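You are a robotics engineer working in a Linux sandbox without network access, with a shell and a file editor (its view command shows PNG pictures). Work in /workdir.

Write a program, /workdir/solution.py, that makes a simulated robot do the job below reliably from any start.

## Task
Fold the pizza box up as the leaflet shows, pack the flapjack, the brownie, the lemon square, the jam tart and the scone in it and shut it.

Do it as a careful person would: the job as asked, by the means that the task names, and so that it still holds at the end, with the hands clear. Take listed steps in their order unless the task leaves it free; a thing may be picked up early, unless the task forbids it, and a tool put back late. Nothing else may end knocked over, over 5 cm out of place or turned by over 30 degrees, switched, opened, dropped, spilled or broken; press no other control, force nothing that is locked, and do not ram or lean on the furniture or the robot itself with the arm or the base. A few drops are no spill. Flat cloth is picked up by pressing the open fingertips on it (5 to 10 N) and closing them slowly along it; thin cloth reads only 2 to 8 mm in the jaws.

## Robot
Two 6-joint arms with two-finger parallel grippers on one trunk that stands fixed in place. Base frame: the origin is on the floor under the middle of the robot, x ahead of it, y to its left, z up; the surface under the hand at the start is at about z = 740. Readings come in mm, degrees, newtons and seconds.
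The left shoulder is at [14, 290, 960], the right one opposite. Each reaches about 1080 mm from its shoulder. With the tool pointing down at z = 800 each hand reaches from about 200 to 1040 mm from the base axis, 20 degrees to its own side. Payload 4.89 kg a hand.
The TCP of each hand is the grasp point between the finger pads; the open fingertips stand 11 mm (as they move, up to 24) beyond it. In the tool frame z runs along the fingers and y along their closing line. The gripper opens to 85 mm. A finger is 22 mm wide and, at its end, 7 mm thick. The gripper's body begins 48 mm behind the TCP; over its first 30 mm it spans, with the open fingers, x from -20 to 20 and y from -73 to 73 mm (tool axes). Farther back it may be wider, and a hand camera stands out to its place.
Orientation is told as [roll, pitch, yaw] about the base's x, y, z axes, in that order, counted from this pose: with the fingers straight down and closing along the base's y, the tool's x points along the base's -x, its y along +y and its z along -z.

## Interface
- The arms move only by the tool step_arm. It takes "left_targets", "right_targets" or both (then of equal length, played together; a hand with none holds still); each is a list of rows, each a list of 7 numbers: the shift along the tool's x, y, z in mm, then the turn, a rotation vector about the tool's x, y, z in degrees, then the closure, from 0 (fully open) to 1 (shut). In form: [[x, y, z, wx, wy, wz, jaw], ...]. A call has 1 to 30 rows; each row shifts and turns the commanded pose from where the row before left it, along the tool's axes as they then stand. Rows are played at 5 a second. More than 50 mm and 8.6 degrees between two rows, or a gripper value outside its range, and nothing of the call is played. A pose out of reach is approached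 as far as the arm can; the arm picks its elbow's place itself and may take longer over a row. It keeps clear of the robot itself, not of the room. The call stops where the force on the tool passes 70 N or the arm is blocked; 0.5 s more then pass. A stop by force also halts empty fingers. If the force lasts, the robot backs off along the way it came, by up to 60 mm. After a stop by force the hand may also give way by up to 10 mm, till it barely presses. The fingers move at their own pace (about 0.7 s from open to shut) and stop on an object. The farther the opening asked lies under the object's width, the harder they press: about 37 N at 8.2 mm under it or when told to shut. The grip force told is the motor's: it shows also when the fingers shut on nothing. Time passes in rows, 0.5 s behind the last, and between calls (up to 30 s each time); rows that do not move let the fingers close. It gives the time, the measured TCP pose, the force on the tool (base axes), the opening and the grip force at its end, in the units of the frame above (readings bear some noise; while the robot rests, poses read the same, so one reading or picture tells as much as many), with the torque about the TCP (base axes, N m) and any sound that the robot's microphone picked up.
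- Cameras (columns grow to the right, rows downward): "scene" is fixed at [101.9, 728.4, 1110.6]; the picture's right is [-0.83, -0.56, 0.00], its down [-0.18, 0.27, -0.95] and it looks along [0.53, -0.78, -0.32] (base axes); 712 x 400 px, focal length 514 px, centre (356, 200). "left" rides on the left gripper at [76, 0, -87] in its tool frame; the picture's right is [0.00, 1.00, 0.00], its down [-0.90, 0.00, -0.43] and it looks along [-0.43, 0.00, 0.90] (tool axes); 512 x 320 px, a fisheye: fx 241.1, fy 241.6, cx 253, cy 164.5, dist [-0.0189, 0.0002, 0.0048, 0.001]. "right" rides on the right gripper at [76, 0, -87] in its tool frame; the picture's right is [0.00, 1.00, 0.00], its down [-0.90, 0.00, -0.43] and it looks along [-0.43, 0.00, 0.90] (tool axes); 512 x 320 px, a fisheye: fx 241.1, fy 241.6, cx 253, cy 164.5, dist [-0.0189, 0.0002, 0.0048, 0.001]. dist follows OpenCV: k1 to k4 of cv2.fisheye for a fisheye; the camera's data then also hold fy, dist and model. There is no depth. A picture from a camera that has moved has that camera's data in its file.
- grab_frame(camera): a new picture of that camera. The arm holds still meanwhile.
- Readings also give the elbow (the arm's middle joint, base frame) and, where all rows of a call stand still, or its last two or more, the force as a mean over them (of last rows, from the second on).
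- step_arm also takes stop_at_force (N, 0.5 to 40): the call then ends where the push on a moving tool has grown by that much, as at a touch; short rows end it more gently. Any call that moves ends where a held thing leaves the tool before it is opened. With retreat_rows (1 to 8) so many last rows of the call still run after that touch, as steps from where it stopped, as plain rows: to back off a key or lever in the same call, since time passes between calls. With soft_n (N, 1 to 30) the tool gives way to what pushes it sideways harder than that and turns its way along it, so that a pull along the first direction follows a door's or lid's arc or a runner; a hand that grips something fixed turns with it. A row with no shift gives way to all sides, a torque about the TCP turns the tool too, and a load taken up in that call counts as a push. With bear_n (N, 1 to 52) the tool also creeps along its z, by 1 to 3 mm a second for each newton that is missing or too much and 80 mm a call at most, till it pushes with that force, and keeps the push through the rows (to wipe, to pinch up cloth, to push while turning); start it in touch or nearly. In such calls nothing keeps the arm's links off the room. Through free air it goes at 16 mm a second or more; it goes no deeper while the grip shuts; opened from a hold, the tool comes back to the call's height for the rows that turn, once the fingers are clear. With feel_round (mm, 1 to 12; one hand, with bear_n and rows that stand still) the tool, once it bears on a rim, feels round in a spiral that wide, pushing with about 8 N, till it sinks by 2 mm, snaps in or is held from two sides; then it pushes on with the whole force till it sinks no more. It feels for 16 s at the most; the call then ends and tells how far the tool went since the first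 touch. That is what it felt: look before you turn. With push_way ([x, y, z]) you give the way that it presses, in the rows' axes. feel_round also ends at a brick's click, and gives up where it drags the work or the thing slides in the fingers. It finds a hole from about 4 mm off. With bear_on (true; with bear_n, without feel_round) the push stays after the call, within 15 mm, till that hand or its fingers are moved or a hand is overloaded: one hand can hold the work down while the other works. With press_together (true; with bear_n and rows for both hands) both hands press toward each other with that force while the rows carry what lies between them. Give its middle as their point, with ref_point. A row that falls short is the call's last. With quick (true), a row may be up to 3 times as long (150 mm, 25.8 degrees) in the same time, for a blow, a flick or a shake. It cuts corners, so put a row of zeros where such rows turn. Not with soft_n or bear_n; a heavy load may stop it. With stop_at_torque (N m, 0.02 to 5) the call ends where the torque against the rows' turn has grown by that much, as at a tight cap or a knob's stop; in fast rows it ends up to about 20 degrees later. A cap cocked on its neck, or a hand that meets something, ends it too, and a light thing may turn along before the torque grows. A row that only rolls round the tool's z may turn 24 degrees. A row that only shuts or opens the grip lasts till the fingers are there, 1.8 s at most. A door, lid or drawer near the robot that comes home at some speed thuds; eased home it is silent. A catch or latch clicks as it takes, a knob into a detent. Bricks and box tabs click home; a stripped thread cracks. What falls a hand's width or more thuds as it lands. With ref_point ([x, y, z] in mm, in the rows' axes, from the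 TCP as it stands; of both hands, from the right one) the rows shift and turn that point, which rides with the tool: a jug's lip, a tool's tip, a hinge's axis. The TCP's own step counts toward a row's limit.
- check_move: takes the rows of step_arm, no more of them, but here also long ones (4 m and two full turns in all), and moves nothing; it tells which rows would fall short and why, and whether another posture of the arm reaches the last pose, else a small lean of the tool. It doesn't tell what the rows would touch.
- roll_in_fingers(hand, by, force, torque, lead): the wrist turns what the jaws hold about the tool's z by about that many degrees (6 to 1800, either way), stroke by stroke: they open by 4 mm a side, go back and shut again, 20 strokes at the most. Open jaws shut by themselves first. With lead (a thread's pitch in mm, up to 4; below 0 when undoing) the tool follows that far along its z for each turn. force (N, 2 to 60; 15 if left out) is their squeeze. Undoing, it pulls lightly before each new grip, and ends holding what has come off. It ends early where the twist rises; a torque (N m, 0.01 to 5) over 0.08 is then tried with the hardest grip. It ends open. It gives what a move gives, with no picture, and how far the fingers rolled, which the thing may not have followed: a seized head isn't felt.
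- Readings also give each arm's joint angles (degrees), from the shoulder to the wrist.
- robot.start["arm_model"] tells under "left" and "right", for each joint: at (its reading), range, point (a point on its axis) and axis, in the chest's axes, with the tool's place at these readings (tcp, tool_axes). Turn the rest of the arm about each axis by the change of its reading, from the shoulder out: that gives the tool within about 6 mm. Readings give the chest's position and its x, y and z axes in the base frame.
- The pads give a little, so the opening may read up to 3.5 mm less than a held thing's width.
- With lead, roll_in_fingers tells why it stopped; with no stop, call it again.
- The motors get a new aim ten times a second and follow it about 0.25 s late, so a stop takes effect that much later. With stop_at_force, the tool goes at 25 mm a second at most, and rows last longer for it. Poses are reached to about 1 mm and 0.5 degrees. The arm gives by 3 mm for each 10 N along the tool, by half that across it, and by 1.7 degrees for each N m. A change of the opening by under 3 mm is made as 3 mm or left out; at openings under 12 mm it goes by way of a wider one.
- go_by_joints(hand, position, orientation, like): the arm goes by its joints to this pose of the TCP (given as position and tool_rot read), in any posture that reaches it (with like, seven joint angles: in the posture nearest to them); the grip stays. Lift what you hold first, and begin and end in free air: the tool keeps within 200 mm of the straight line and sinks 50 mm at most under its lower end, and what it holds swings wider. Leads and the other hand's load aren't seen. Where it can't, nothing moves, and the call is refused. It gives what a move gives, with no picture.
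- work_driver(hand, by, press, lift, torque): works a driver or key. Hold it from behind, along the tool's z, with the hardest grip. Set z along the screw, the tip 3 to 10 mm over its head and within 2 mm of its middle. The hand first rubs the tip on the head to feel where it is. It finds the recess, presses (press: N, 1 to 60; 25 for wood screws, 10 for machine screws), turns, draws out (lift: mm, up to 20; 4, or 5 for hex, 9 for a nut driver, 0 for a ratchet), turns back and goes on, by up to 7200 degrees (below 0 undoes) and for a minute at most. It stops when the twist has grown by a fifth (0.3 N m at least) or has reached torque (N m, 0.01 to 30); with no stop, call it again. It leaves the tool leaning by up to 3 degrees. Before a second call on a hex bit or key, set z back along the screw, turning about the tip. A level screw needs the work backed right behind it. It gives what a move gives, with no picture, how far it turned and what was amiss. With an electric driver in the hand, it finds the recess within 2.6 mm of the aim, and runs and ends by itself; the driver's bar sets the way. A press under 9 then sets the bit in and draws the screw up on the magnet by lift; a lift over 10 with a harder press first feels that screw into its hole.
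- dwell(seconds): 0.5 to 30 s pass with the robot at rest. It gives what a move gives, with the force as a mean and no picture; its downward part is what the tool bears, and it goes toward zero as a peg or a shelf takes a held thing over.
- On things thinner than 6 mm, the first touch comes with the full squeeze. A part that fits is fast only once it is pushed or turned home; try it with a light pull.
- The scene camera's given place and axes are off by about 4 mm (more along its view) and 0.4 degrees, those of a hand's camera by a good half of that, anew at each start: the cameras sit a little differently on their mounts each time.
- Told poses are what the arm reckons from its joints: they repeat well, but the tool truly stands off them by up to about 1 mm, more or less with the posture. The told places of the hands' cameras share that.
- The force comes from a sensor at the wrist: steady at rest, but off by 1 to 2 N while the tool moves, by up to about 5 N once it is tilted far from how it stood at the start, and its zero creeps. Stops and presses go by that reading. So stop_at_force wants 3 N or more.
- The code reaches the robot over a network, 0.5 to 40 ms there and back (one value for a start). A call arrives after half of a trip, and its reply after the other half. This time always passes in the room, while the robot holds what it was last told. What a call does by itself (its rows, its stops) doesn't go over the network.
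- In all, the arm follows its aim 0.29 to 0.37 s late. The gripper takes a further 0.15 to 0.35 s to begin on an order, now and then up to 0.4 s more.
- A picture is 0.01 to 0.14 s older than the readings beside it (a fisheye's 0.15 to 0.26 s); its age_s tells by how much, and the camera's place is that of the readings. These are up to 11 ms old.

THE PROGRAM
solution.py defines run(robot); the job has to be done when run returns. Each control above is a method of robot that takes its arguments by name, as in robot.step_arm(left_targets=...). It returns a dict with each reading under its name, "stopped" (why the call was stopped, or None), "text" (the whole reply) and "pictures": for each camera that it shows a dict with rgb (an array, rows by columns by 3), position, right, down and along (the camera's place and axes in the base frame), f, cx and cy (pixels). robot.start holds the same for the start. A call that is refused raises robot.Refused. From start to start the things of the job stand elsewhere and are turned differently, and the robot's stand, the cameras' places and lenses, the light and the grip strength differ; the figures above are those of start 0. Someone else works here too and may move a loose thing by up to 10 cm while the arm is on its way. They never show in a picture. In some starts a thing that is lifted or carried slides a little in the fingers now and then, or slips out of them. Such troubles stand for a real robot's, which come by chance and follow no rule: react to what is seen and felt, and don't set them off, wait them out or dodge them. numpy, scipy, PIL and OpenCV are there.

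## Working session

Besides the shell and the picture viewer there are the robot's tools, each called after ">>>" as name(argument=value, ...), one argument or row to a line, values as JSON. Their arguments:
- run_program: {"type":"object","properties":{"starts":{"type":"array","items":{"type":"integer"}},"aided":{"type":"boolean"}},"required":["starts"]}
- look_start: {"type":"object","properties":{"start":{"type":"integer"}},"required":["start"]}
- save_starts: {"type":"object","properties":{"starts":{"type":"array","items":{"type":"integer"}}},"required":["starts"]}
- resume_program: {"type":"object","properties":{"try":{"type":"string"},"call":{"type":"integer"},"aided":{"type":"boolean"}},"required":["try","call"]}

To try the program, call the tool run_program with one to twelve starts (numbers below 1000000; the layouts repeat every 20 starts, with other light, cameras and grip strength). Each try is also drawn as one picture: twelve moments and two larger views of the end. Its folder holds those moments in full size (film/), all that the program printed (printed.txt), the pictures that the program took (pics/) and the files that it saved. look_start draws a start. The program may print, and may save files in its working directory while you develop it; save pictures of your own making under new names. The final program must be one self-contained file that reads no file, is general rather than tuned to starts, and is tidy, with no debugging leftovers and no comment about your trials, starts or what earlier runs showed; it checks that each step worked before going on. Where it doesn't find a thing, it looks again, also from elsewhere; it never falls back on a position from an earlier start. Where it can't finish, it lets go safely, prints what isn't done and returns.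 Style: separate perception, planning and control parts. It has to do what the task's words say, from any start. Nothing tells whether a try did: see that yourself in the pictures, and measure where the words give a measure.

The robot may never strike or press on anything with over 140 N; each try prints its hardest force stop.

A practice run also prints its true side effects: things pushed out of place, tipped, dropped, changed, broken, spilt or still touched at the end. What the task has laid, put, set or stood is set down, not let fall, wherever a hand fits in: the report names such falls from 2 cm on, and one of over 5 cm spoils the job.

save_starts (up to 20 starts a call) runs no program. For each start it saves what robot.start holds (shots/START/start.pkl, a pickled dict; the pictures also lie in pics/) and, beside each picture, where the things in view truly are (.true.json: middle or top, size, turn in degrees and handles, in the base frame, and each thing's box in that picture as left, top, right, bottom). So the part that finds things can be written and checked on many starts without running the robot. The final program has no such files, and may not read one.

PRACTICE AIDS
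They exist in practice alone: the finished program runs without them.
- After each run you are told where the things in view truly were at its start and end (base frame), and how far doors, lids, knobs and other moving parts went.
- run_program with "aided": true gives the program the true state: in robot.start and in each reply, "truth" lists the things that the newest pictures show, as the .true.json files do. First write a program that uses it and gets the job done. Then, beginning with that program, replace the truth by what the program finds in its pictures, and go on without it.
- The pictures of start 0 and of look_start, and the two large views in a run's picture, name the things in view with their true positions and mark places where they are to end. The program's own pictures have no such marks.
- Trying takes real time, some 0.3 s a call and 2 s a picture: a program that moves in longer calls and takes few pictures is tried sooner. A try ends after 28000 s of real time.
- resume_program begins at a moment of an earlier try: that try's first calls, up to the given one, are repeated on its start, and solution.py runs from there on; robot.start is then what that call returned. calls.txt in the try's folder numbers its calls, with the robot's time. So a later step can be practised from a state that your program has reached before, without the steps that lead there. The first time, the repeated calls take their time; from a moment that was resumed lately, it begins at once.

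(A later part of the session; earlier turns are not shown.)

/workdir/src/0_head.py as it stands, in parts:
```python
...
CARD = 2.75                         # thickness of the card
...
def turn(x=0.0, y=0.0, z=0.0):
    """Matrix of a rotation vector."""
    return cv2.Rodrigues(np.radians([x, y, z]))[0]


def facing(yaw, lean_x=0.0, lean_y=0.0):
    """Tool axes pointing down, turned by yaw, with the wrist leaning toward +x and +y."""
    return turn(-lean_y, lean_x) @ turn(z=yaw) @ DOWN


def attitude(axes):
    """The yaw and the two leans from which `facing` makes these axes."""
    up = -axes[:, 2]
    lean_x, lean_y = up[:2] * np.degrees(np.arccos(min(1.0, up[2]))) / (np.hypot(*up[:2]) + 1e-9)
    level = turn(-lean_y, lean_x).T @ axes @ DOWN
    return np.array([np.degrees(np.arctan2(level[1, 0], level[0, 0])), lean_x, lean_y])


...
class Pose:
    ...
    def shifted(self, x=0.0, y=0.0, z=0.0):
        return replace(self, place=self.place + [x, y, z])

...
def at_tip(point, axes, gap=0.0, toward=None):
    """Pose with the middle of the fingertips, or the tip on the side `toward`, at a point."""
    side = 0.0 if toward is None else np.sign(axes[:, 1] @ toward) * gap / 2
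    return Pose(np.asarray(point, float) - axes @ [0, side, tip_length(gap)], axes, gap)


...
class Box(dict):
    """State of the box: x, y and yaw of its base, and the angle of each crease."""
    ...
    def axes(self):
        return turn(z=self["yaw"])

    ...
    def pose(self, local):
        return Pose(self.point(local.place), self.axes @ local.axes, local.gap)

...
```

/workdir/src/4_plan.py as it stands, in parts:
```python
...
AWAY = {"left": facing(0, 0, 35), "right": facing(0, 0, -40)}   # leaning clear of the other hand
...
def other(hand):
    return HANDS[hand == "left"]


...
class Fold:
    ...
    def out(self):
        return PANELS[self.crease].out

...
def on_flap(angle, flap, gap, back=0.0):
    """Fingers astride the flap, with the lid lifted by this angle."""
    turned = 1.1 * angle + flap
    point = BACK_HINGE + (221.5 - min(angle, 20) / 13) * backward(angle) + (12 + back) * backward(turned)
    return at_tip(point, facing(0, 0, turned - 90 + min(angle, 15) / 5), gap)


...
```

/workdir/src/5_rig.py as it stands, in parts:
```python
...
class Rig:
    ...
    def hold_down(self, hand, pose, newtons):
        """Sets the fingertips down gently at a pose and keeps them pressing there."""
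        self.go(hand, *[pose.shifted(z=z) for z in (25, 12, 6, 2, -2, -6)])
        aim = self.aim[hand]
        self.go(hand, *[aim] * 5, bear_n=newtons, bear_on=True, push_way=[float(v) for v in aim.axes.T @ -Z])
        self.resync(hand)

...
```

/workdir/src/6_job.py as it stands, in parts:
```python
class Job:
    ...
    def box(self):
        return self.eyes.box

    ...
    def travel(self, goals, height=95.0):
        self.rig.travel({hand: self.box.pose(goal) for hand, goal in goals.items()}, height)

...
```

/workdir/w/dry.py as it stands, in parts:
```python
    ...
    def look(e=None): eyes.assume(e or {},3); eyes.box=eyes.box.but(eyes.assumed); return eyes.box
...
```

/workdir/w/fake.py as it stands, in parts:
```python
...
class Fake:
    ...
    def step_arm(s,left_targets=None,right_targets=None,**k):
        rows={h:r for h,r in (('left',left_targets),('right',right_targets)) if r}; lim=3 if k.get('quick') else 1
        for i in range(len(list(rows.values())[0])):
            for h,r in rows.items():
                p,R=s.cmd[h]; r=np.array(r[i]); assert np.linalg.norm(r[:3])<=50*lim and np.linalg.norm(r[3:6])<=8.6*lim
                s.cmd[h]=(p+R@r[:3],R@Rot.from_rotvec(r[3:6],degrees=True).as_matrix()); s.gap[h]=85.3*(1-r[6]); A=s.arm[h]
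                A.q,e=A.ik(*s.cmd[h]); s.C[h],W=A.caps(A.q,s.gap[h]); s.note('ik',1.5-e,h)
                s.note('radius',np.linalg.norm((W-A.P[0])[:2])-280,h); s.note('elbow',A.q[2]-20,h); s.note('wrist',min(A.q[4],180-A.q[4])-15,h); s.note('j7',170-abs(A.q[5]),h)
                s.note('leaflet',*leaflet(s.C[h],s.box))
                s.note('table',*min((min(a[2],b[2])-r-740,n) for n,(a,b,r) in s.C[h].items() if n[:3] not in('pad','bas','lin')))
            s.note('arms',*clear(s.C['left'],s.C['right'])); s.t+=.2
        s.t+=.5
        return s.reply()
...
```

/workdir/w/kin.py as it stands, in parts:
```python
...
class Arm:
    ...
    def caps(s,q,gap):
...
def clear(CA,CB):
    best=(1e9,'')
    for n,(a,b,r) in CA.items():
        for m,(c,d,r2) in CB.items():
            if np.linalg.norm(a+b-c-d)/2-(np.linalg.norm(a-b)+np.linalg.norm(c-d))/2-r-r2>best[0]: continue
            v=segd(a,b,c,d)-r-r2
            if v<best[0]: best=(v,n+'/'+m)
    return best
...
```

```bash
            if not eyes.discover(eyes.views()):
                return False
        before, views = self.box, []
        for poses in CALIBRATION_POSES:
            rig.move({hand: [before.pose(pose)] for hand, pose in poses.items()})
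            views += eyes.views()
        if not eyes.discover(views[-3:]) or np.linalg.norm(self.box.origin - before.origin) > 8:
            return False
        eyes.calibrate(views)
        return True

    # ---- folding ---------------------------------------------------------------------

    def take_positions(self, hand, pose, pin, pin_axes=None, newtons=40):
        """Brings a hand over its work and pins the card with the other, after a fresh look."""
        holder = other(hand)
        spot = at_tip([*pin, CARD], AWAY[holder] if pin_axes is None else pin_axes)
        if np.linalg.norm(self.box.pose(spot).tip - self.rig.pose(holder).tip) < 6:
            self.travel({hand: pose})
            self.eyes.look()
            return
        for _ in range(3):
            before = self.box
            self.travel({hand: pose, holder: spot.shifted(z=70)})
            if np.linalg.norm(self.eyes.look().origin - before.origin) < 12:
                break
        self.rig.hold_down(holder, self.box.pose(spot), newtons)

    def fold_panel(self, fold):
        crease = fold.crease
        self.take_positions(fold.hand, fold.finger(fold.width + 6, 80), fold.pin)
        if self.box[crease] < 7:
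            self.pry(fold)
            if self.eyes.look({crease: 21 if fold is INNER_WALL else 12})[crease] < 6:
                return False
        for hold in (fold.hold, 2 * fold.hold):
            if self.box[crease] >= fold.rest - 2.5 - 6 * (fold is INNER_WALL):
                break
            self.swing(fold, hold)
            self.eyes.look({crease: fold.rest})
        return self.box[crease] >= fold.least

    def pry(self, fold):
        """Lifts a flat panel by friction: a fingertip presses on its edge and arcs upward."""
        hand, edge, push, stiffness = fold.hand, fold.width, 19.0, 2.2
        peak = 60 if fold is INNER_WALL else 40
        if fold is INNER_WALL:      # Its crease lies just beyond another that yields with it.
            edge -= 1.5
        self.go(hand, fold.finger(edge + 4, 20), *[fold.finger(edge + 4, 5)] * 3)
        unloaded, radius = self.rig.force(hand), edge - push / stiffness
        way = [(edge + 4, 1), (edge + 3, -2), (edge, -2), (edge - 3, -2), (radius, -2), (radius, -2),
               (radius, 1), (radius, 4), (radius, 4), (radius, 4)]
        self.go(hand, *[fold.finger(out, up) for out, up in way])
        felt = (self.rig.force(hand) - unloaded) @ self.box.axes @ fold.out
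        radius -= np.clip((push - felt) / stiffness, -3, 4)
        top = edge * sind(peak)
        self.go(hand, *fold.arc(radius, 5, 20), *fold.arc(radius, 20, peak),
                fold.finger(edge * cosd(peak) + 4, top), fold.finger(edge + 3, top - 6), fold.finger(edge + 5, 8))

    def swing(self, fold, hold):
        """Takes a lifted panel well past its place, so that it springs back to it."""
        angle = self.box[fold.crease]
        there, back = inner_wall_swing(angle) if fold is INNER_WALL else fold.swing(max(angle, 12), fold.peak)
        beside = fold.finger(fold.width * cosd(angle) + 6, max(1, fold.width * sind(angle) - 10))
        if angle > 30:
            self.go(fold.hand, beside.shifted(z=45))
        self.go(fold.hand, beside, there[0], *there, *[there[-1]] * 2)
        if hold:
            self.rig.wait(hold)
        self.go(fold.hand, *back, back[-1].shifted(z=55))

    def turn_ear(self, ear):
        side = f"{ear.side} side"
        above = ear.sweep(self.box[side])[0].shifted(z=60)
        if ear.end == "front":
            self.take_positions(ear.hand, above, (0, -15))
        else:
            self.take_positions(ear.hand, above, (0, 25), facing(0, 0, 18), 25)
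        sweep = ear.sweep(self.box[side])
        self.go(ear.hand, sweep[0].shifted(z=25), sweep[0])
        self.go(ear.hand, *sweep[1:], step=10)
        last = sweep[-1]
        if not ear.lean:
            last = ear.pinch()
            self.go(ear.hand, *[last.opened(gap) for gap in (25, 25, 14, 14, 7, 7)], *[last.opened(60)] * 2)
        self.go(ear.hand, last.opened(60), last.opened(60).shifted(z=60))
        return self.eyes.look({ear.crease: 90, side: self.box[side] - 2})[ear.crease] > 60

    def lift_front_wall(self):
        """Lifts the front wall by its inner wall, far enough for a finger to get under it."""
        curl = self.box["inner wall"]
        self.take_positions("left", on_inner_wall(0, curl, 30, 40), INNER_WALL.pin)
        self.go("left", on_inner_wall(0, curl, 30), *[on_inner_wall(0, curl, 0)] * 3)
        if self.rig.pose("left").gap < 1.5:
            self.go("left", *[on_inner_wall(0, curl, 30)] * 3, on_inner_wall(0, curl, 30, 40))
            self.eyes.look({"inner wall": curl})
            return False
        self.go("left", *[on_inner_wall(wall, curl - wall / 5, 0) for wall in range(8, 57, 8)],
                on_inner_wall(40, curl - 4, 0), on_inner_wall(26, curl - 2, 0),
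                *[on_inner_wall(26, curl - 2, 40)] * 3, on_inner_wall(26, curl - 2, 40, 45))
        return self.eyes.look({"front wall": 24, "inner wall": curl})["front wall"] > 15

    def latch_front_wall(self):
        """Raises the front wall, rolls the inner wall over the ears and clicks its tabs home."""
        rig = self.rig
        self.take_positions("left", FRONT_WALL_RAISE[0], INNER_WALL.pin)
        self.go("left", *FRONT_WALL_RAISE)
        self.go("left", *FRONT_WALL_ROLL, step=4, spin=5)
        self.go("left", *[astride_front_wall(z, 5) for z in (24, 24, 24, 20, 20, 16, 16, 13, 13)])
        rig.rise("right", 70)
        self.go("right", over_tab(75).shifted(y=-50), over_tab(66), over_tab(60))
        rig.heard = ""
        for z in range(54, 33, -4):
            self.go("right", over_tab(z), over_tab(z), step=3)
            if rig.heard.count("click") >= 2:
                break
        self.go("right", over_tab(70), over_tab(85).shifted(y=-90))
        self.go("left", *[astride_front_wall(13, 45)] * 3, astride_front_wall(95, 45))
        standing = {"front wall": 90, "wall top": 85, "inner wall": 95, "far side": 90, "near side": 90,
                    "far front ear": 90, "near front ear": 90}
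        if "click" not in rig.heard:
            self.eyes.look({**standing, "front wall": 60, "wall top": 30, "inner wall": 110})
            return False
        self.eyes.assume(standing, 0.7)
        return True

    def raise_lid(self):
        """Lifts the lid by its flap, gets a finger behind it and bends it well over."""
        rig = self.rig
        flap = self.box["flap"]
        self.travel({"left": at_tip([0, 83, 100], facing(0, 0, 40)), "right": on_flap(0, flap, 40, 70)})
        self.eyes.look()
        rig.hold_down("left", self.box.pose(at_tip([0, 83, 53], facing(0, 0, 40))), 30)
        if self.box["back wall"] + self.box["lid"] < 11:
            self.go("right", on_flap(0, flap, 40, 30), on_flap(0, flap, 40), *[on_flap(0, flap, 0)] * 3,
                    *[on_flap(angle, flap, 0) for angle in (*range(5, 56, 5), 55, 55, *range(50, 14, -7))],
                    *[on_flap(15, flap, 40)] * 3, on_flap(15, flap, 40, 60))
            box = self.eyes.look({"back wall": 15, "lid": 1})
            if box["back wall"] + box["lid"] < 9:
                return False
        push = lid_push()
        behind = at_tip([0, -340, 25], AWAY["right"])
        self.go("right", behind.shifted(z=125), behind, *push, push[-1])
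        rig.wait(8)
        self.go("right", *push[-3:4:-2], at_tip([0, -300, 190], AWAY["right"]))
        rig.rise("left", 40)
        self.travel({"left": PARKED["left"], "right": LOOKOUTS[0][1]}, 150)
        box = self.eyes.look({"back wall": 45, "lid": 28, "far wing": 39, "near wing": 39})
        return box["back wall"] > 33 and box["lid"] > 20

    # ---- packing ---------------------------------------------------------------------

    def survey(self, wanted):
        """Looks from one place after another till a cake shows, and notes all that do."""
        for hand, lookout in LOOKOUTS:
            self.travel({other(hand): PARKED[other(hand)]}, CARRY)
            if not in_reach(self.rig.bases[hand], self.box.pose(lookout)):
                continue
            self.travel({hand: lookout}, CARRY)
            view, = self.eyes.views(hand)
            for cake in CAKES:
                seen = can_show(view, cake) and find_cake(view, cake, self.rig.aim[hand].tip, 240)
                if seen and (cake not in self.cakes or (seen.score > self.cakes[cake].score + 0.05
                                                        and not is_packed(self.box, self.cakes[cake]))):
                    self.cakes[cake] = seen
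            if wanted in self.cakes:
                return
        raise Trouble(f"the {wanted.name} is not to be seen")

    def choose_transfer(self, cake):
        neighbours = [(each, seen) for each, seen in self.cakes.items() if each is not cake]
        for transfer in plan_transfers(self.box, self.rig.bases, cake, self.cakes[cake], neighbours)[:12]:
            idle = other(transfer.hand)
            if np.linalg.norm(self.rig.aim[idle].tip - self.box.pose(PARKED[idle]).tip) > 60:
                self.travel({idle: PARKED[idle]}, CARRY)
            if self.rig.reaches(transfer.hand, [transfer.pick(CARRY / 2, OPEN), transfer.pick(0, OPEN),
                                                *transfer.carry(self.box, OPEN), transfer.put(0, OPEN)]):
                return transfer
        del self.cakes[cake]
        raise Trouble(f"the {cake.name} is out of reach")

    def hover_over(self, cake):
        """Brings a hand over a cake, looking again as it comes. Gives the plan for taking it."""
        for _ in range(4):
            if cake not in self.cakes:
                self.survey(cake)
            transfer = self.choose_transfer(cake)
            hand, above = transfer.hand, transfer.pick(55, cake.width + 13)
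            crosses_lid = (self.box.local(self.rig.aim[hand].tip)[1] > -280) != (self.box.local(above.tip)[1] > -90)
            self.rig.travel({hand: above}, CARRY if crosses_lid else 95.0)
            view, = self.eyes.views(hand)
            if not can_show(view, cake):
                return transfer
            seen = find_cake(view, cake, transfer.source, 20)
            if seen is None:
                self.cakes = {each: old for each, old in self.cakes.items()
                              if each is not cake and is_packed(self.box, old)}
                continue
            self.cakes[cake] = seen
            twist = 0.0 if cake.round else wrap(seen.yaw + 90 - transfer.source_yaw, cake.symmetry)
            if abs(twist) < 12:
                return replace(transfer, source=seen.place, source_yaw=transfer.source_yaw + twist)
        raise Trouble(f"the {cake.name} is not where it seemed to be")

    def holds_cake(self):
        transfer = self.carrying
        if self.rig.grip(transfer.hand) > 0.7:
            return True
        view, = self.eyes.views(transfer.hand)
        tip = self.rig.pose(transfer.hand).tip
        return find_cake(view, transfer.cake, tip, 14, tip[2] - GRIP_DEPTH - 2) is not None

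    def set_down(self):
        """Ends a transfer that went wrong: a cake still in the fingers goes back where it was."""
        transfer = self.carrying
        if transfer is None:
            return
        hand, cake = transfer.hand, transfer.cake
        if self.holds_cake():
            gap = self.rig.aim[hand].gap
            self.rig.travel({hand: transfer.pick(25, gap)}, CARRY)
            self.rig.go(hand, transfer.pick(0, gap), step=8)
        self.carrying = None
        self.cakes.pop(cake, None)
        self.rig.go(hand, *[self.rig.aim[hand].opened(cake.width + 10)] * 3)

    def pack(self, cake):
        rig = self.rig
        transfer = self.hover_over(cake)
        hand, wide, tight, loose = transfer.hand, cake.width + 13, cake.width - 5.5, cake.width + 6
        rig.go(hand, transfer.pick(24, wide))
        if rig.go(hand, transfer.pick(0, wide), step=3, stop_at_force=3.5):
            del self.cakes[cake]
            raise Trouble(f"the fingers met something beside the {cake.name}")
        self.carrying = transfer
        rig.go(hand, *[transfer.pick(0, tight)] * 4)
        rig.go(hand, transfer.pick(14, tight), step=4, still_holds=self.holds_cake)
        if not self.holds_cake():
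            raise Trouble(f"the {cake.name} did not come along")
        rig.go(hand, transfer.pick(35, tight), *transfer.carry(self.box, tight), still_holds=self.holds_cake)
        if not self.holds_cake():
            raise Trouble(f"the {cake.name} was lost on the way")
        rig.go(hand, *[transfer.put(lift, tight) for lift in (45, 24, 14, 8, 3, 0, -1.5, -1.5)])
        self.carrying = None
        del self.cakes[cake]
        rig.go(hand, *[transfer.put(-1.5, loose)] * 3, transfer.put(20, loose), transfer.put(70, loose))
        view, = self.eyes.views(hand)
        seen = find_cake(view, cake, transfer.target, 25)
        if seen:
            self.cakes[cake] = seen
        return seen is None or is_packed(self.box, seen)

    def check_packing(self):
        self.travel({"left": PARKED["left"], "right": PARKED["right"]}, CARRY)
        self.eyes.look()
        self.travel({"left": at_tip([10, 20, 130], facing(0, 15), OPEN)})
        view, = self.eyes.views("left")
        missing = []
        for cake in CAKES:
            seen = find_cake(view, cake, self.box.origin, 85)
            if seen:
                self.cakes[cake] = seen
            if not (cake in self.cakes and is_packed(self.box, self.cakes[cake])):
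                missing.append(cake)
        for cake in missing:
            self.pack(cake)
        return not missing

    # ---- shutting --------------------------------------------------------------------

    def follow_lid(self, states, **options):
        """Moves both hands through states of the lid, given as arguments of `at_wings`."""
        poses = [at_wings(*state) for state in states]
        self.rig.move({hand: [self.box.pose(pose[hand]) for pose in poses] for hand in HANDS}, **options)

    def tuck_wings(self):
        """Squeezes both wings in and brings the lid down by them, till they hold in the box."""
        rig = self.rig
        upright = ["back wall", "lid", "far wing", "near wing"]
        box = self.eyes.look({crease: self.box[crease] for crease in upright})
        beside = at_wings(box["back wall"], box["lid"], 135, 8)
        self.travel({"right": beside["right"].shifted(y=-60, z=85).opened(0)}, 240)
        self.travel({hand: pose.shifted(z=60) for hand, pose in beside.items()}, 210)
        box = self.eyes.look({crease: self.box[crease] for crease in upright})
        wall, lid = box["back wall"], box["lid"]
        self.follow_lid([(wall, lid, 130, 8)])
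        self.follow_lid([(wall, lid, x, np.interp(x, [82, 108], [22, 8])) for x in (102, 90, 77, 77)], step=7)
        first, second = lid_descent(wall, lid)
        self.follow_lid([(*state, 77) for state in first], step=9)
        self.eyes.look({"back wall": first[-1][0], "lid": first[-1][1] - 2, "far wing": 97, "near wing": 97})
        self.follow_lid([(*state, 77) for state in second], step=9)
        self.follow_lid([(*second[-1], x) for x in (77, 84, 100, 104)])
        rig.move({hand: [rig.aim[hand].shifted(z=70)] for hand in HANDS})
        self.travel({"left": at_tip([30, 150, 170], facing(0, 15)), "right": at_tip([30, -230, 170], facing(0, 15))})
        box = self.eyes.look({"back wall": 90, "lid": 74, "far wing": 88, "near wing": 88})
        return box["back wall"] + box["lid"] > 150 and min(box["far wing"], box["near wing"]) > 70

    def shut_lid(self):
        rig, upright = self.rig, facing(0)
        now = self.box["back wall"] + self.box["lid"] - 90.5
        self.travel({"left": on_top(now, upright).shifted(z=12)})
        if self.go("left", on_top(now, upright), on_top(91, upright), step=2.5, stop_at_force=11):
            if self.box.local(rig.pose("left").tip)[2] > 58:
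                self.guide_flap()
                return False
        self.travel({"left": at_tip([30, 150, 170], facing(0, 15))})
        rig.wait(3)
        box = self.eyes.look({"back wall": 90, "lid": 90})
        return box["back wall"] + box["lid"] > 175

    def guide_flap(self):
        """The flap has landed on the front wall: one hand nudges it in as the other presses."""
        self.travel({"left": at_flap(115, 90), "right": on_top(72, AWAY["right"]).shifted(z=20)})
        self.go("right", on_top(75, AWAY["right"]), step=6)
        self.go("left", at_flap(92, 68), at_flap(80, 65), at_flap(78, 65), step=6)
        self.go("right", on_top(81, AWAY["right"]), step=3, stop_at_force=11)
        self.go("left", at_flap(100, 75))
        self.travel({"left": at_tip([30, 150, 170], facing(0, 15)), "right": at_tip([30, -230, 170], facing(0, 15))})
        self.eyes.look({"back wall": 90, "lid": 81})


def run(robot):
    Job(robot).run()
E
python3 - <<'E'
s=open('/workdir/src/0_head.py').read()
s=s.replace("from dataclasses import dataclass, field, replace\n","from dataclasses import dataclass, field, replace\nfrom functools import partial\n")
open('/workdir/src/0_head.py','w').write(s)
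s=open('/workdir/src/4_plan.py').read()
s=s.replace('''def inner_wall_swing():''','''def inner_wall_swing(first):''').replace('''    there = [INNER_WALL.finger(out, up) for out, up in way]
    return there, there[-3:5:-2] + [INNER_WALL.finger(16, 32)]''','''    there = [INNER_WALL.finger(out, up) for out, up in way]
    return there[0 if first < 30 else 3:], there[-3:5:-2] + [INNER_WALL.finger(16, 32)]''')
open('/workdir/src/4_plan.py','w').write(s)
E
cat > ../w/dev.py <<'E'


# ---- DEV HOOKS
import pickle as _pk, time as _time
np.set_printoptions(precision=1,suppress=True,linewidth=220)
class _Spy:
    def __init__(s,robot):
        s.r=robot; s.start=robot.start; s.Refused=robot.Refused; s.T={}; s.n=0; s.last=robot.start; s.rec=[]; s.maxF=0; s.upd(robot.start); s.tag=''
    def upd(s,o):
        for t in o.get('truth') or []: s.T[t['name'].replace('pizza box ','').replace('left ','far ').replace('right ','near ').replace('lid wing','wing').replace('lid flap','flap')]=t
        if 'clock' in o and 'left_position' in o: s.last=o
    def __getattr__(s,name):
        f=getattr(s.r,name)
        def call(**k):
            s.n+=1; o=f(**k); s.upd(o)
            if name=='step_arm':
                extra=[l for l in o['text'].split('\n') if not l.startswith(('left_','right_','chest','clock','left joints','right joints','stops so far'))]
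                if extra: print('   NOTE',s.n,[e[:150].replace('the commanded pose is now the measured one','') for e in extra])
                if _VERBOSE and any(v in s.tag for v in _VERBOSE): print('    ',s.n,*['%s F%s g%.1f/%.1f'%(h[0],np.array(o[h+'_ft_force']),o[h+'_finger_gap'],o[h+'_grip_force']) for h in HANDS if h+'_targets' in k],s.angles())
            if name=='check_move' and ('short' in o['text'] or not s.__dict__.get('cm')): s.cm=1; print('   CHECK',o['text'][:260])
            return o
        return call
    def angles(s):
        old=s.__dict__.setdefault('old',{}); out=[]
        for k in CREASES:
            if k in s.T and abs(s.T[k]['now']-old.get(k,0))>1.5: old[k]=s.T[k]['now']; out.append(_ab(k)+'=%.0f'%old[k])
        return ' '.join(out)
    def box(s):
        b=s.T.get('pizza box'); return b and Box({'x':b['centre'][0],'y':b['centre'][1],'yaw':wrap(b['yaw']-180),**{k:s.T[k]['now'] if k in s.T else 0 for k in CREASES}})
def _ab(k): return ''.join(w[0] for w in k.split()).upper()+('g' if 'wing' in k else '')
_S=None; _VERBOSE=[]
_look=Eyes.look
def _dlook(self,expected=None):
    pre=dict(box=dict(self.box),assumed=dict(self.assumed),slack=dict(self.slack),expected=expected); b=_look(self,expected); t=_S.box()
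    _S.rec.append(dict(kind='look',n=_S.n,tag=_S.tag,pre=pre,pics=_S.pics,cams={k:dict(c.__dict__) for k,c in self.cameras.items()},truth=t and dict(t)))
    if t:
        e=np.array([b[k]-t[k] for k in PLACEMENT])
        print('  L',_S.n,'e%s'%e if np.abs(e).max()>1.5 else '',*['%s %.0f/%.0f'%(_ab(k),b[k],t[k]) for k in CREASES if k in (expected or {}) or abs(b[k]-t[k])>7 and k not in('wall top','inner wall')],'tilt' if _S.T['pizza box'].get('tilt',0)>1 else '')
    else: print('  L',_S.n,np.array([b[k] for k in PLACEMENT]),*['%s %.0f'%(_ab(k),b[k]) for k in (expected or {})])
    return b
Eyes.look=_dlook
_pics=Rig.pictures
def _dpics(self,names):
    p=_pics(self,names); _S.pics={k:{**v,'rgb':cv2.imencode('.png',np.asarray(v['rgb']))[1]} for k,v in p.items()}; return p
Rig.pictures=_dpics
_find=find_cake
def find_cake(view,cake,centre,radius,foot=CAKE_FOOT):
    s=_find(view,cake,centre,radius,foot); t=_S.T.get(cake.name)
    _S.rec.append(dict(kind='cake',n=_S.n,tag=_S.tag,pics=_S.pics,cam=dict(view.camera.__dict__),name=view.name,args=(cake.name,np.array(centre),radius,foot),truth=t))
    e=None if s is None or not t else (s.place-t['centre'])[:2]
    if s is None or radius<100 or e is not None and np.abs(e).max()>6: print('  C',_S.n,cake.name[:5],'r%d'%radius,None if s is None else '%s %.2f'%(e,s.score))
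    return s
_ach=Job.achieve
def _dach(self,name,step):
    _S.tag=name; print('== %s [%d, %.0fs]'%(name,_S.n,_S.last['clock']))
    if _STOP and _STOP in name: raise StopIteration
    return _ach(self,name,step)
Job.achieve=_dach
_STOP=None
def run(robot):
    global _S
    _S=_Spy(robot)
    try: Job(_S).run()
    except StopIteration: pass
    finally:
        t=_S.box(); print('END',_S.n,'%.0fs'%_S.last['clock'],t and ' '.join('%s=%.0f'%(_ab(k),v) for k,v in t.items()))
        if t: print('  cakes',*[t.local(_S.T[c.name]['centre']).round() for c in CAKES if c.name in _S.T])
        if _SAVE: _pk.dump(_S.rec,open('rec.pkl','wb'))
_SAVE=True
E
cat > ../w/build.sh <<'E'
#!/bin/bash
# build.sh final | build.sh dev [extra python line]
cd /workdir; cat src/[0-9]_*.py > w/final.py
if [ "$1" = final ]; then cp w/final.py solution.py; else cat w/final.py w/dev.py > solution.py; echo "$2" >> solution.py; fi
python3 -m py_compile solution.py && wc -l solution.py
E
chmod +x ../w/build.sh; ../w/build.sh dev
cat > ../w/dry.py <<'E'
"""dry run of the real program with stubbed perception: reach, arm-arm, gripper-vs-card in travel"""
import sys,io,contextlib
from fake import *
from scipy.spatial import cKDTree
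ns={}; exec(open('/workdir/w/final.py').read(),ns); globals().update({k:v for k,v in ns.items() if k not in('Rot','np')})
def one(n):
    f=Fake(n); f.start['chest position']=f.d['chest position']; f.trav=False; b=f.T['pizza box']['centre']; f.plans=[]
    f.check_move=lambda **k:{'text':''}
    job=Job(f); eyes=job.eyes; eyes.box=Box({**dict.fromkeys(CREASES,0.),'x':b[0]+3,'y':b[1]+2,'yaw':1.})
    eyes.discover=lambda v:True; eyes.calibrate=lambda v:None
    eyes.views=lambda *a:[type('V',(),{'clipped':False})()]*(len(a) or 3)
    def look(e=None): eyes.assume(e or {},3); eyes.box=eyes.box.but(eyes.assumed); return eyes.box
    eyes.look=look
    where={c.name:Sighting(np.array(f.T[c.name]['centre'],float),f.T[c.name]['yaw'],.6) for c in CAKES}
    def fc(view,cake,centre,radius,foot=0):
        if radius==25: where[cake.name]=Sighting(np.array(centre),0,.6)
        return where[cake.name]
    ns['find_cake']=fc; job.holds_cake=lambda:True
    ho=job.hover_over
    def hover(c):
        t=ho(c); f.plans.append('%s%d/%d/%d r%.0f'%(t.hand[0],t.source_yaw,t.target_yaw,t.tilt,finger_room(t,[(k,v) for k,v in job.cakes.items() if k is not c]))); return t
    job.hover_over=hover
    ach=job.achieve
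    def achieve(name,step): f.tag=name; return ach(name,step)
    job.achieve=achieve
    tr=job.rig.travel
    def travel(*a,**k):
        P=np.concatenate([(lambda o:np.array([(x,y,1.4) for x in np.arange(o[:,0].min(),o[:,0].max()+1,5) for y in np.arange(o[:,1].min(),o[:,1].max()+1,5)]))(np.array(PANELS[m].outline))@A.T+s for m,(A,s) in eyes.box.frames().items()])
        f.tree=cKDTree(P[P[:,2]>748]) if (P[:,2]>748).any() else None; tr(*a,**k); f.tree=None
    job.rig.travel=travel; f.tree=None
    note=f.note
    def note2(k,v,w=''):
        note(k,v,w)
        if k=='arms' and f.tree is not None:
            for h in HANDS:
                for m,(a,b,r) in f.C[h].items():
                    if m[:3] in('pad','lin','pal','cam','bod'): note('card',f.tree.query(a+np.linspace(0,1,6)[:,None]*(b-a))[0].min()-r,h[0]+m)
    f.note=note2
    rp=f.reply
    def reply():
        o=rp(); o['text']='heard: click, click' if 'latch' in f.tag else ''
        for h in HANDS: o[h+'_grip_force']=2; o[h+'_finger_gap']=max(o[h+'_finger_gap'],2.7)
        return o
    f.reply=reply
    out=io.StringIO()
    with contextlib.redirect_stdout(out): job.run()
    print(n,round(f.t),*f.plans,out.getvalue().replace('The box is folded, packed and shut.\n','')[:300]); return f.W
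if __name__=='__main__':
    from multiprocessing import Pool
    starts=[int(a) for a in sys.argv[1:]] or range(20); W={}
    for n,w in zip(starts,Pool(2).map(one,starts)):
        for k,v in w.items():
            if k not in W or v[0]<W[k][0]: W[k]=(*v,n)
    lim={'ik':0,'radius':0,'elbow':-8,'wrist':0,'j7':0,'leaflet':10,'table':15,'arms':42,'card':6}
    for tag in dict.fromkeys(k[0] for k in W):
        s=' | '.join('%s %.0f %s s%d'%(k[1],*v) for k,v in W.items() if k[0]==tag and v[0]<lim[k[1]])
        if s: print(tag,'|',s)
E
cd ../w && time OMP_NUM_THREADS=1 python3 dry.py 2>&1 | tail -50
```

```text
1501 solution.py
0 408 r26/91/0 r7 r32/1/0 r17 r38/1/0 r16 r-1/1/0 r35 r5/1/0 r394 
1 408 r-45/-89/0 r8 r-39/1/-10 r14 r-33/1/0 r15 r3/1/0 r7 r-6/1/0 r468 
2 407 r-30/-89/0 r8 r-24/1/0 r17 r-18/1/0 r16 r3/1/0 r5 r-6/1/0 r357 
6 409 r-88/-89/0 r7 r8/1/0 r15 r14/1/0 r15 r5/1/0 r11 r-4/1/0 r327 
7 409 r-14/-89/0 r8 r-8/1/0 r17 r-2/1/0 r16 r4/1/0 r8 r-5/1/0 r424 
8 408 r24/91/0 r8 r30/1/0 r16 r36/1/0 r16 r-3/1/0 r35 r3/1/0 r440 
15 411 r80/91/0 r8 r-4/1/0 r16 r2/1/0 r16 r-7/1/0 r12 r-1/1/0 r542 
16 411 r88/91/0 r7 r4/1/0 r16 r10/1/0 r17 r1/1/0 r12 r7/1/0 r522 
17 411 r-78/-89/0 r8 r18/1/-10 r14 r24/1/0 r16 r0/1/0 r5 r6/1/0 r505 
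3 411 r75/91/0 r8 r-9/1/0 r16 r-3/1/0 r15 r3/1/0 r25 r-6/1/0 r523 
4 411 r-89/-89/0 r7 r7/1/0 r16 r13/1/0 r16 r4/1/0 r11 r-5/1/0 r335 
5 409 r44/91/0 r7 r-40/1/0 r15 r-34/1/0 r16 r2/1/0 r36 r-7/1/0 r353 
9 409 r39/91/0 r8 r45/1/0 r17 r-39/1/0 r17 r-3/1/0 r36 r3/1/10 r475 
10 412 r73/91/0 r8 r-11/1/0 r17 r-5/1/10 r14 r1/1/0 r24 r-8/1/10 r561 
11 411 r86/91/0 r8 r2/1/10 r13 r8/1/0 r15 r-1/1/0 r12 r5/1/0 r335 
12 408 r-2/-89/0 r7 r4/1/0 r18 r10/1/0 r15 r1/1/0 r20 r7/1/0 r362 
13 411 r-85/-89/0 r7 r11/1/0 r16 r17/1/0 r15 r-7/1/0 r5 r-1/1/0 r340 
14 408 r21/91/0 r7 r27/1/0 r17 r33/1/0 r16 r-6/1/0 r35 r0/1/0 r400 
18 415 r-7/-89/10 r4 r89/181/25 r10 r5/1/-10 r12 r-4/1/-10 r17 r2/1/0 r393 
19 407 r-22/-89/0 r7 r-16/1/-18 r13 r-10/1/0 r15 r-4/1/0 r8 r2/1/0 r450 
fold the far side up | arms 29 link-1/link1 s1
fold the near side up | arms 20 link-1/link-1 s9
turn the far front ear in | arms 33 palm/link-1 s17
turn the near front ear in | radius -5 left s9
crease the inner wall | arms 23 palm/link1 s1
lift the front wall | arms 38 palm/palm s0
roll the front wall over and latch it | arms 27 body/cam s9
crease the near wing | arms 12 palm/palm s1
crease the far wing | arms -21 palm/body s7
crease the flap | arms 0 link-1/palm s4
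raise the back wall and the lid | ik -1032 right s17 | radius -143 right s3 | elbow -18 right s0 | wrist -148 right s3 | j7 -5 right s5 | table -156 w3 s3 | arms 6 link-1/w3 s0
pack the flapjack | ik -1334 right s1 | radius -145 right s19 | elbow -18 right s1 | wrist -116 right s1 | j7 -5 right s5 | leaflet 2 palm s12 | arms 4 elbow/w1 s6
pack the brownie | ik -1374 right s17 | radius -144 right s19 | elbow -18 right s1 | wrist -107 right s3 | j7 -5 right s5 | arms 31 elbow/w1 s19
pack the lemon square | ik -1340 right s1 | radius -90 right s16 | elbow -18 right s0 | wrist -107 right s3 | j7 -5 right s5 | arms -4 elbow/w1 s6
pack the jam tart | ik -1337 right s17 | radius -70 right s1 | elbow -18 right s1 | wrist -108 right s3 | j7 -5 right s5 | arms 34 sh/cam s9
pack the scone | ik -1299 right s1 | radius -88 right s16 | elbow -18 right s1 | wrist -108 right s3 | j7 -5 right s5 | arms 4 elbow/w1 s19
see that all cakes lie in the box | ik -1257 right s1 | radius -62 right s1 | elbow -18 right s1 | wrist -112 right s1 | j7 -5 right s5 | arms 23 elbow/w1 s6
tuck the wings in | ik -1372 right s1 | radius -41 right s1 | elbow -18 right s1 | wrist -118 right s1 | j7 -5 right s5 | arms -93 elbow/w1 s18 | card -7 rpad1 s9
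press the lid shut | card 5 lpad1 s1
real	1m18.733s
user	2m24.671s
sys	0m0.129s
```

```bash
cd /workdir/src && wc -l *.py && python3 - <<'E'
s=open('6_job.py').read()
a=s.index("        holder = other(hand)\n"); b=s.index("    def fold_panel")
s=s[:a]+'''        holder = other(hand)
        spot = at_tip([*pin, CARD], AWAY[holder] if pin_axes is None else pin_axes)
        if np.linalg.norm(self.box.pose(spot).tip - self.rig.pose(holder).tip) > 6:
            for _ in range(3):
                before = self.box
                self.travel({hand: pose.shifted(y=100 if hand == "left" else -100), holder: spot.shifted(z=45)}, 80)
                if np.linalg.norm(self.eyes.look().origin - before.origin) < 12:
                    break
            self.rig.hold_down(holder, self.box.pose(spot), newtons)
        self.travel({hand: pose}, 80)
        self.eyes.look()

'''+s[b:]
open('6_job.py','w').write(s)
E
cd ../w; ./build.sh dev; sed -i "s/                A.q,e=A.ik(\*s.cmd\[h\]); /                q0=A.q; A.q,e=A.ik(*s.cmd[h]); \n                if e>2 and not s.__dict__.get('bad'): s.bad=1; print('IKFAIL',s.tag,h,(s.cmd[h][0]-s.box).round(),s.cmd[h][1][:,2].round(2),q0.round(),file=sys.stderr)\n                /" fake.py; OMP_NUM_THREADS=1 python3 dry.py 0 3 14 17 2>&1 | cut -c1-200 | grep -v ^pack
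```

```text
  172 0_head.py
  253 1_see.py
  124 2_cakes.py
   51 3_eyes.py
  306 4_plan.py
  129 5_rig.py
  396 6_job.py
 1431 total
1500 solution.py
IKFAIL raise the back wall and the lid right [   6. -181.  190.] [ 0.02 -0.97 -0.25] [ 54.  70.  21.  26. 125.  75.]
IKFAIL raise the back wall and the lid right [   6. -181.  190.] [ 0.02 -0.97 -0.25] [ 41.  68.  27.  34. 136.  68.]
IKFAIL raise the back wall and the lid right [   6. -197.  182.] [ 0.02 -0.94 -0.34] [ 43.  71.  18.  35. 132.  64.]
3 426 r75/91/0 r8 r-9/1/0 r16 r-3/1/0 r15 r3/1/0 r25 r-6/1/0 r523 
17 426 r-78/-89/0 r8 r18/1/-10 r14 r24/1/0 r16 r0/1/0 r5 r6/1/0 r505 
0 423 r26/91/0 r7 r32/1/0 r17 r38/1/0 r16 r-1/1/0 r35 r5/1/0 r394 
14 423 r21/91/0 r7 r27/1/0 r17 r33/1/0 r16 r-6/1/0 r35 r0/1/0 r400 
fold the far side up | arms 29 link-1/link1 s3
fold the near side up | arms 20 link-1/link-1 s3
crease the inner wall | arms 23 palm/link1 s17
lift the front wall | arms 38 palm/palm s0
roll the front wall over and latch it | arms 27 body/cam s3
turn the far back ear in | card -6 llink1 s0
turn the near back ear in | card -6 llink1 s0
crease the near wing | arms 12 palm/palm s3
crease the far wing | arms 6 link-1/palm s14
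crease the flap | arms 15 link-1/palm s3
raise the back wall and the lid | ik -1032 right s17 | radius -143 right s3 | elbow -18 right s0 | wrist -148 right s3 | table -156 w3 s3 | arms 6 link-1/w3 s0
see that all cakes lie in the box | ik -1252 right s17 | radius -61 right s17 | elbow -18 right s3 | wrist -111 right s3
tuck the wings in | ik -1366 right s17 | radius -38 right s17 | elbow -18 right s3 | wrist -118 right s3 | card -7 rpad1 s14
press the lid shut | card 5 lpad1 s3
```

```bash
cd /workdir/w && cat > a.py <<'E'
from dry import *
def solve(f,h,qs):
    A=f.arm[h]; j=A.q0.copy(); p0,R0_=f.cmd[h]; q=qs[0]; w=Rot.from_matrix(R0_.T@q.axes).as_rotvec(); out=[]
    for t in np.linspace(0,1,8)[1:]: j,e=A.ik(p0+(q.place-p0)*t,R0_@Rot.from_rotvec(w*t).as_matrix(),j)
    for q in qs: j,e=A.ik(q.place,q.axes,j); out.append((j,e,A.caps(j,q.gap)[0]))
    return out
for b in (0,15,30):
  for lag in (0,8):
    row=[]
    for n in (0,1,3,4,9,14,16,17,18,19):
        f=Fake(n); box=Box({'x':f.box[0]+8,'y':f.box[1]+3,'yaw':0}); A=range(0,61,3)
        L=solve(f,'left',[box.pose(at_tip([0,83,50],facing(0,0,40)))])[0][2]
        qs=[]
        for a in A:
            q=on_flap(a,103,0); qs.append(box.pose(at_tip(q.tip,turn(lag*min(1,a/30))@q.axes@turn(y=-b))))
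        r=solve(f,'right',qs); ok=[a for a,(j,e,C) in zip(A,r) if not(e<1 and j[2]>12 and 12<j[4]<168 and clear(L,C)[0]>40)]
        k=list(A).index(ok[0]) if ok else 0; j,e,C=r[k]
        row.append('%d%s'%(ok[0]-3,'k' if e>1 or j[2]<=12 else 'w' if not 12<j[4]<168 else 'c') if ok else '60+')
    print(b,lag,row)
print(attitude(facing(0)@turn(y=-30)))
E
python3 a.py
```

```text
0 0 ['51k', '42k', '48k', '57c', '51k', '57c', '48k', '42k', '33k', '39k']
0 8 ['54k', '45k', '51k', '60+', '57k', '60+', '51k', '48k', '39k', '42k']
15 0 ['60+', '48k', '57k', '60+', '60+', '60+', '57k', '54k', '42k', '45k']
15 8 ['60+', '51k', '60+', '60+', '57c', '60+', '60+', '57k', '45k', '48k']
30 0 ['60+', '45c', '60+', '60+', '30c', '60+', '60+', '60+', '51k', '54k']
30 8 ['60+', '48c', '60+', '60+', '36c', '60+', '60+', '60+', '57k', '57k']
[  0.         -29.99999994  -0.        ]
```

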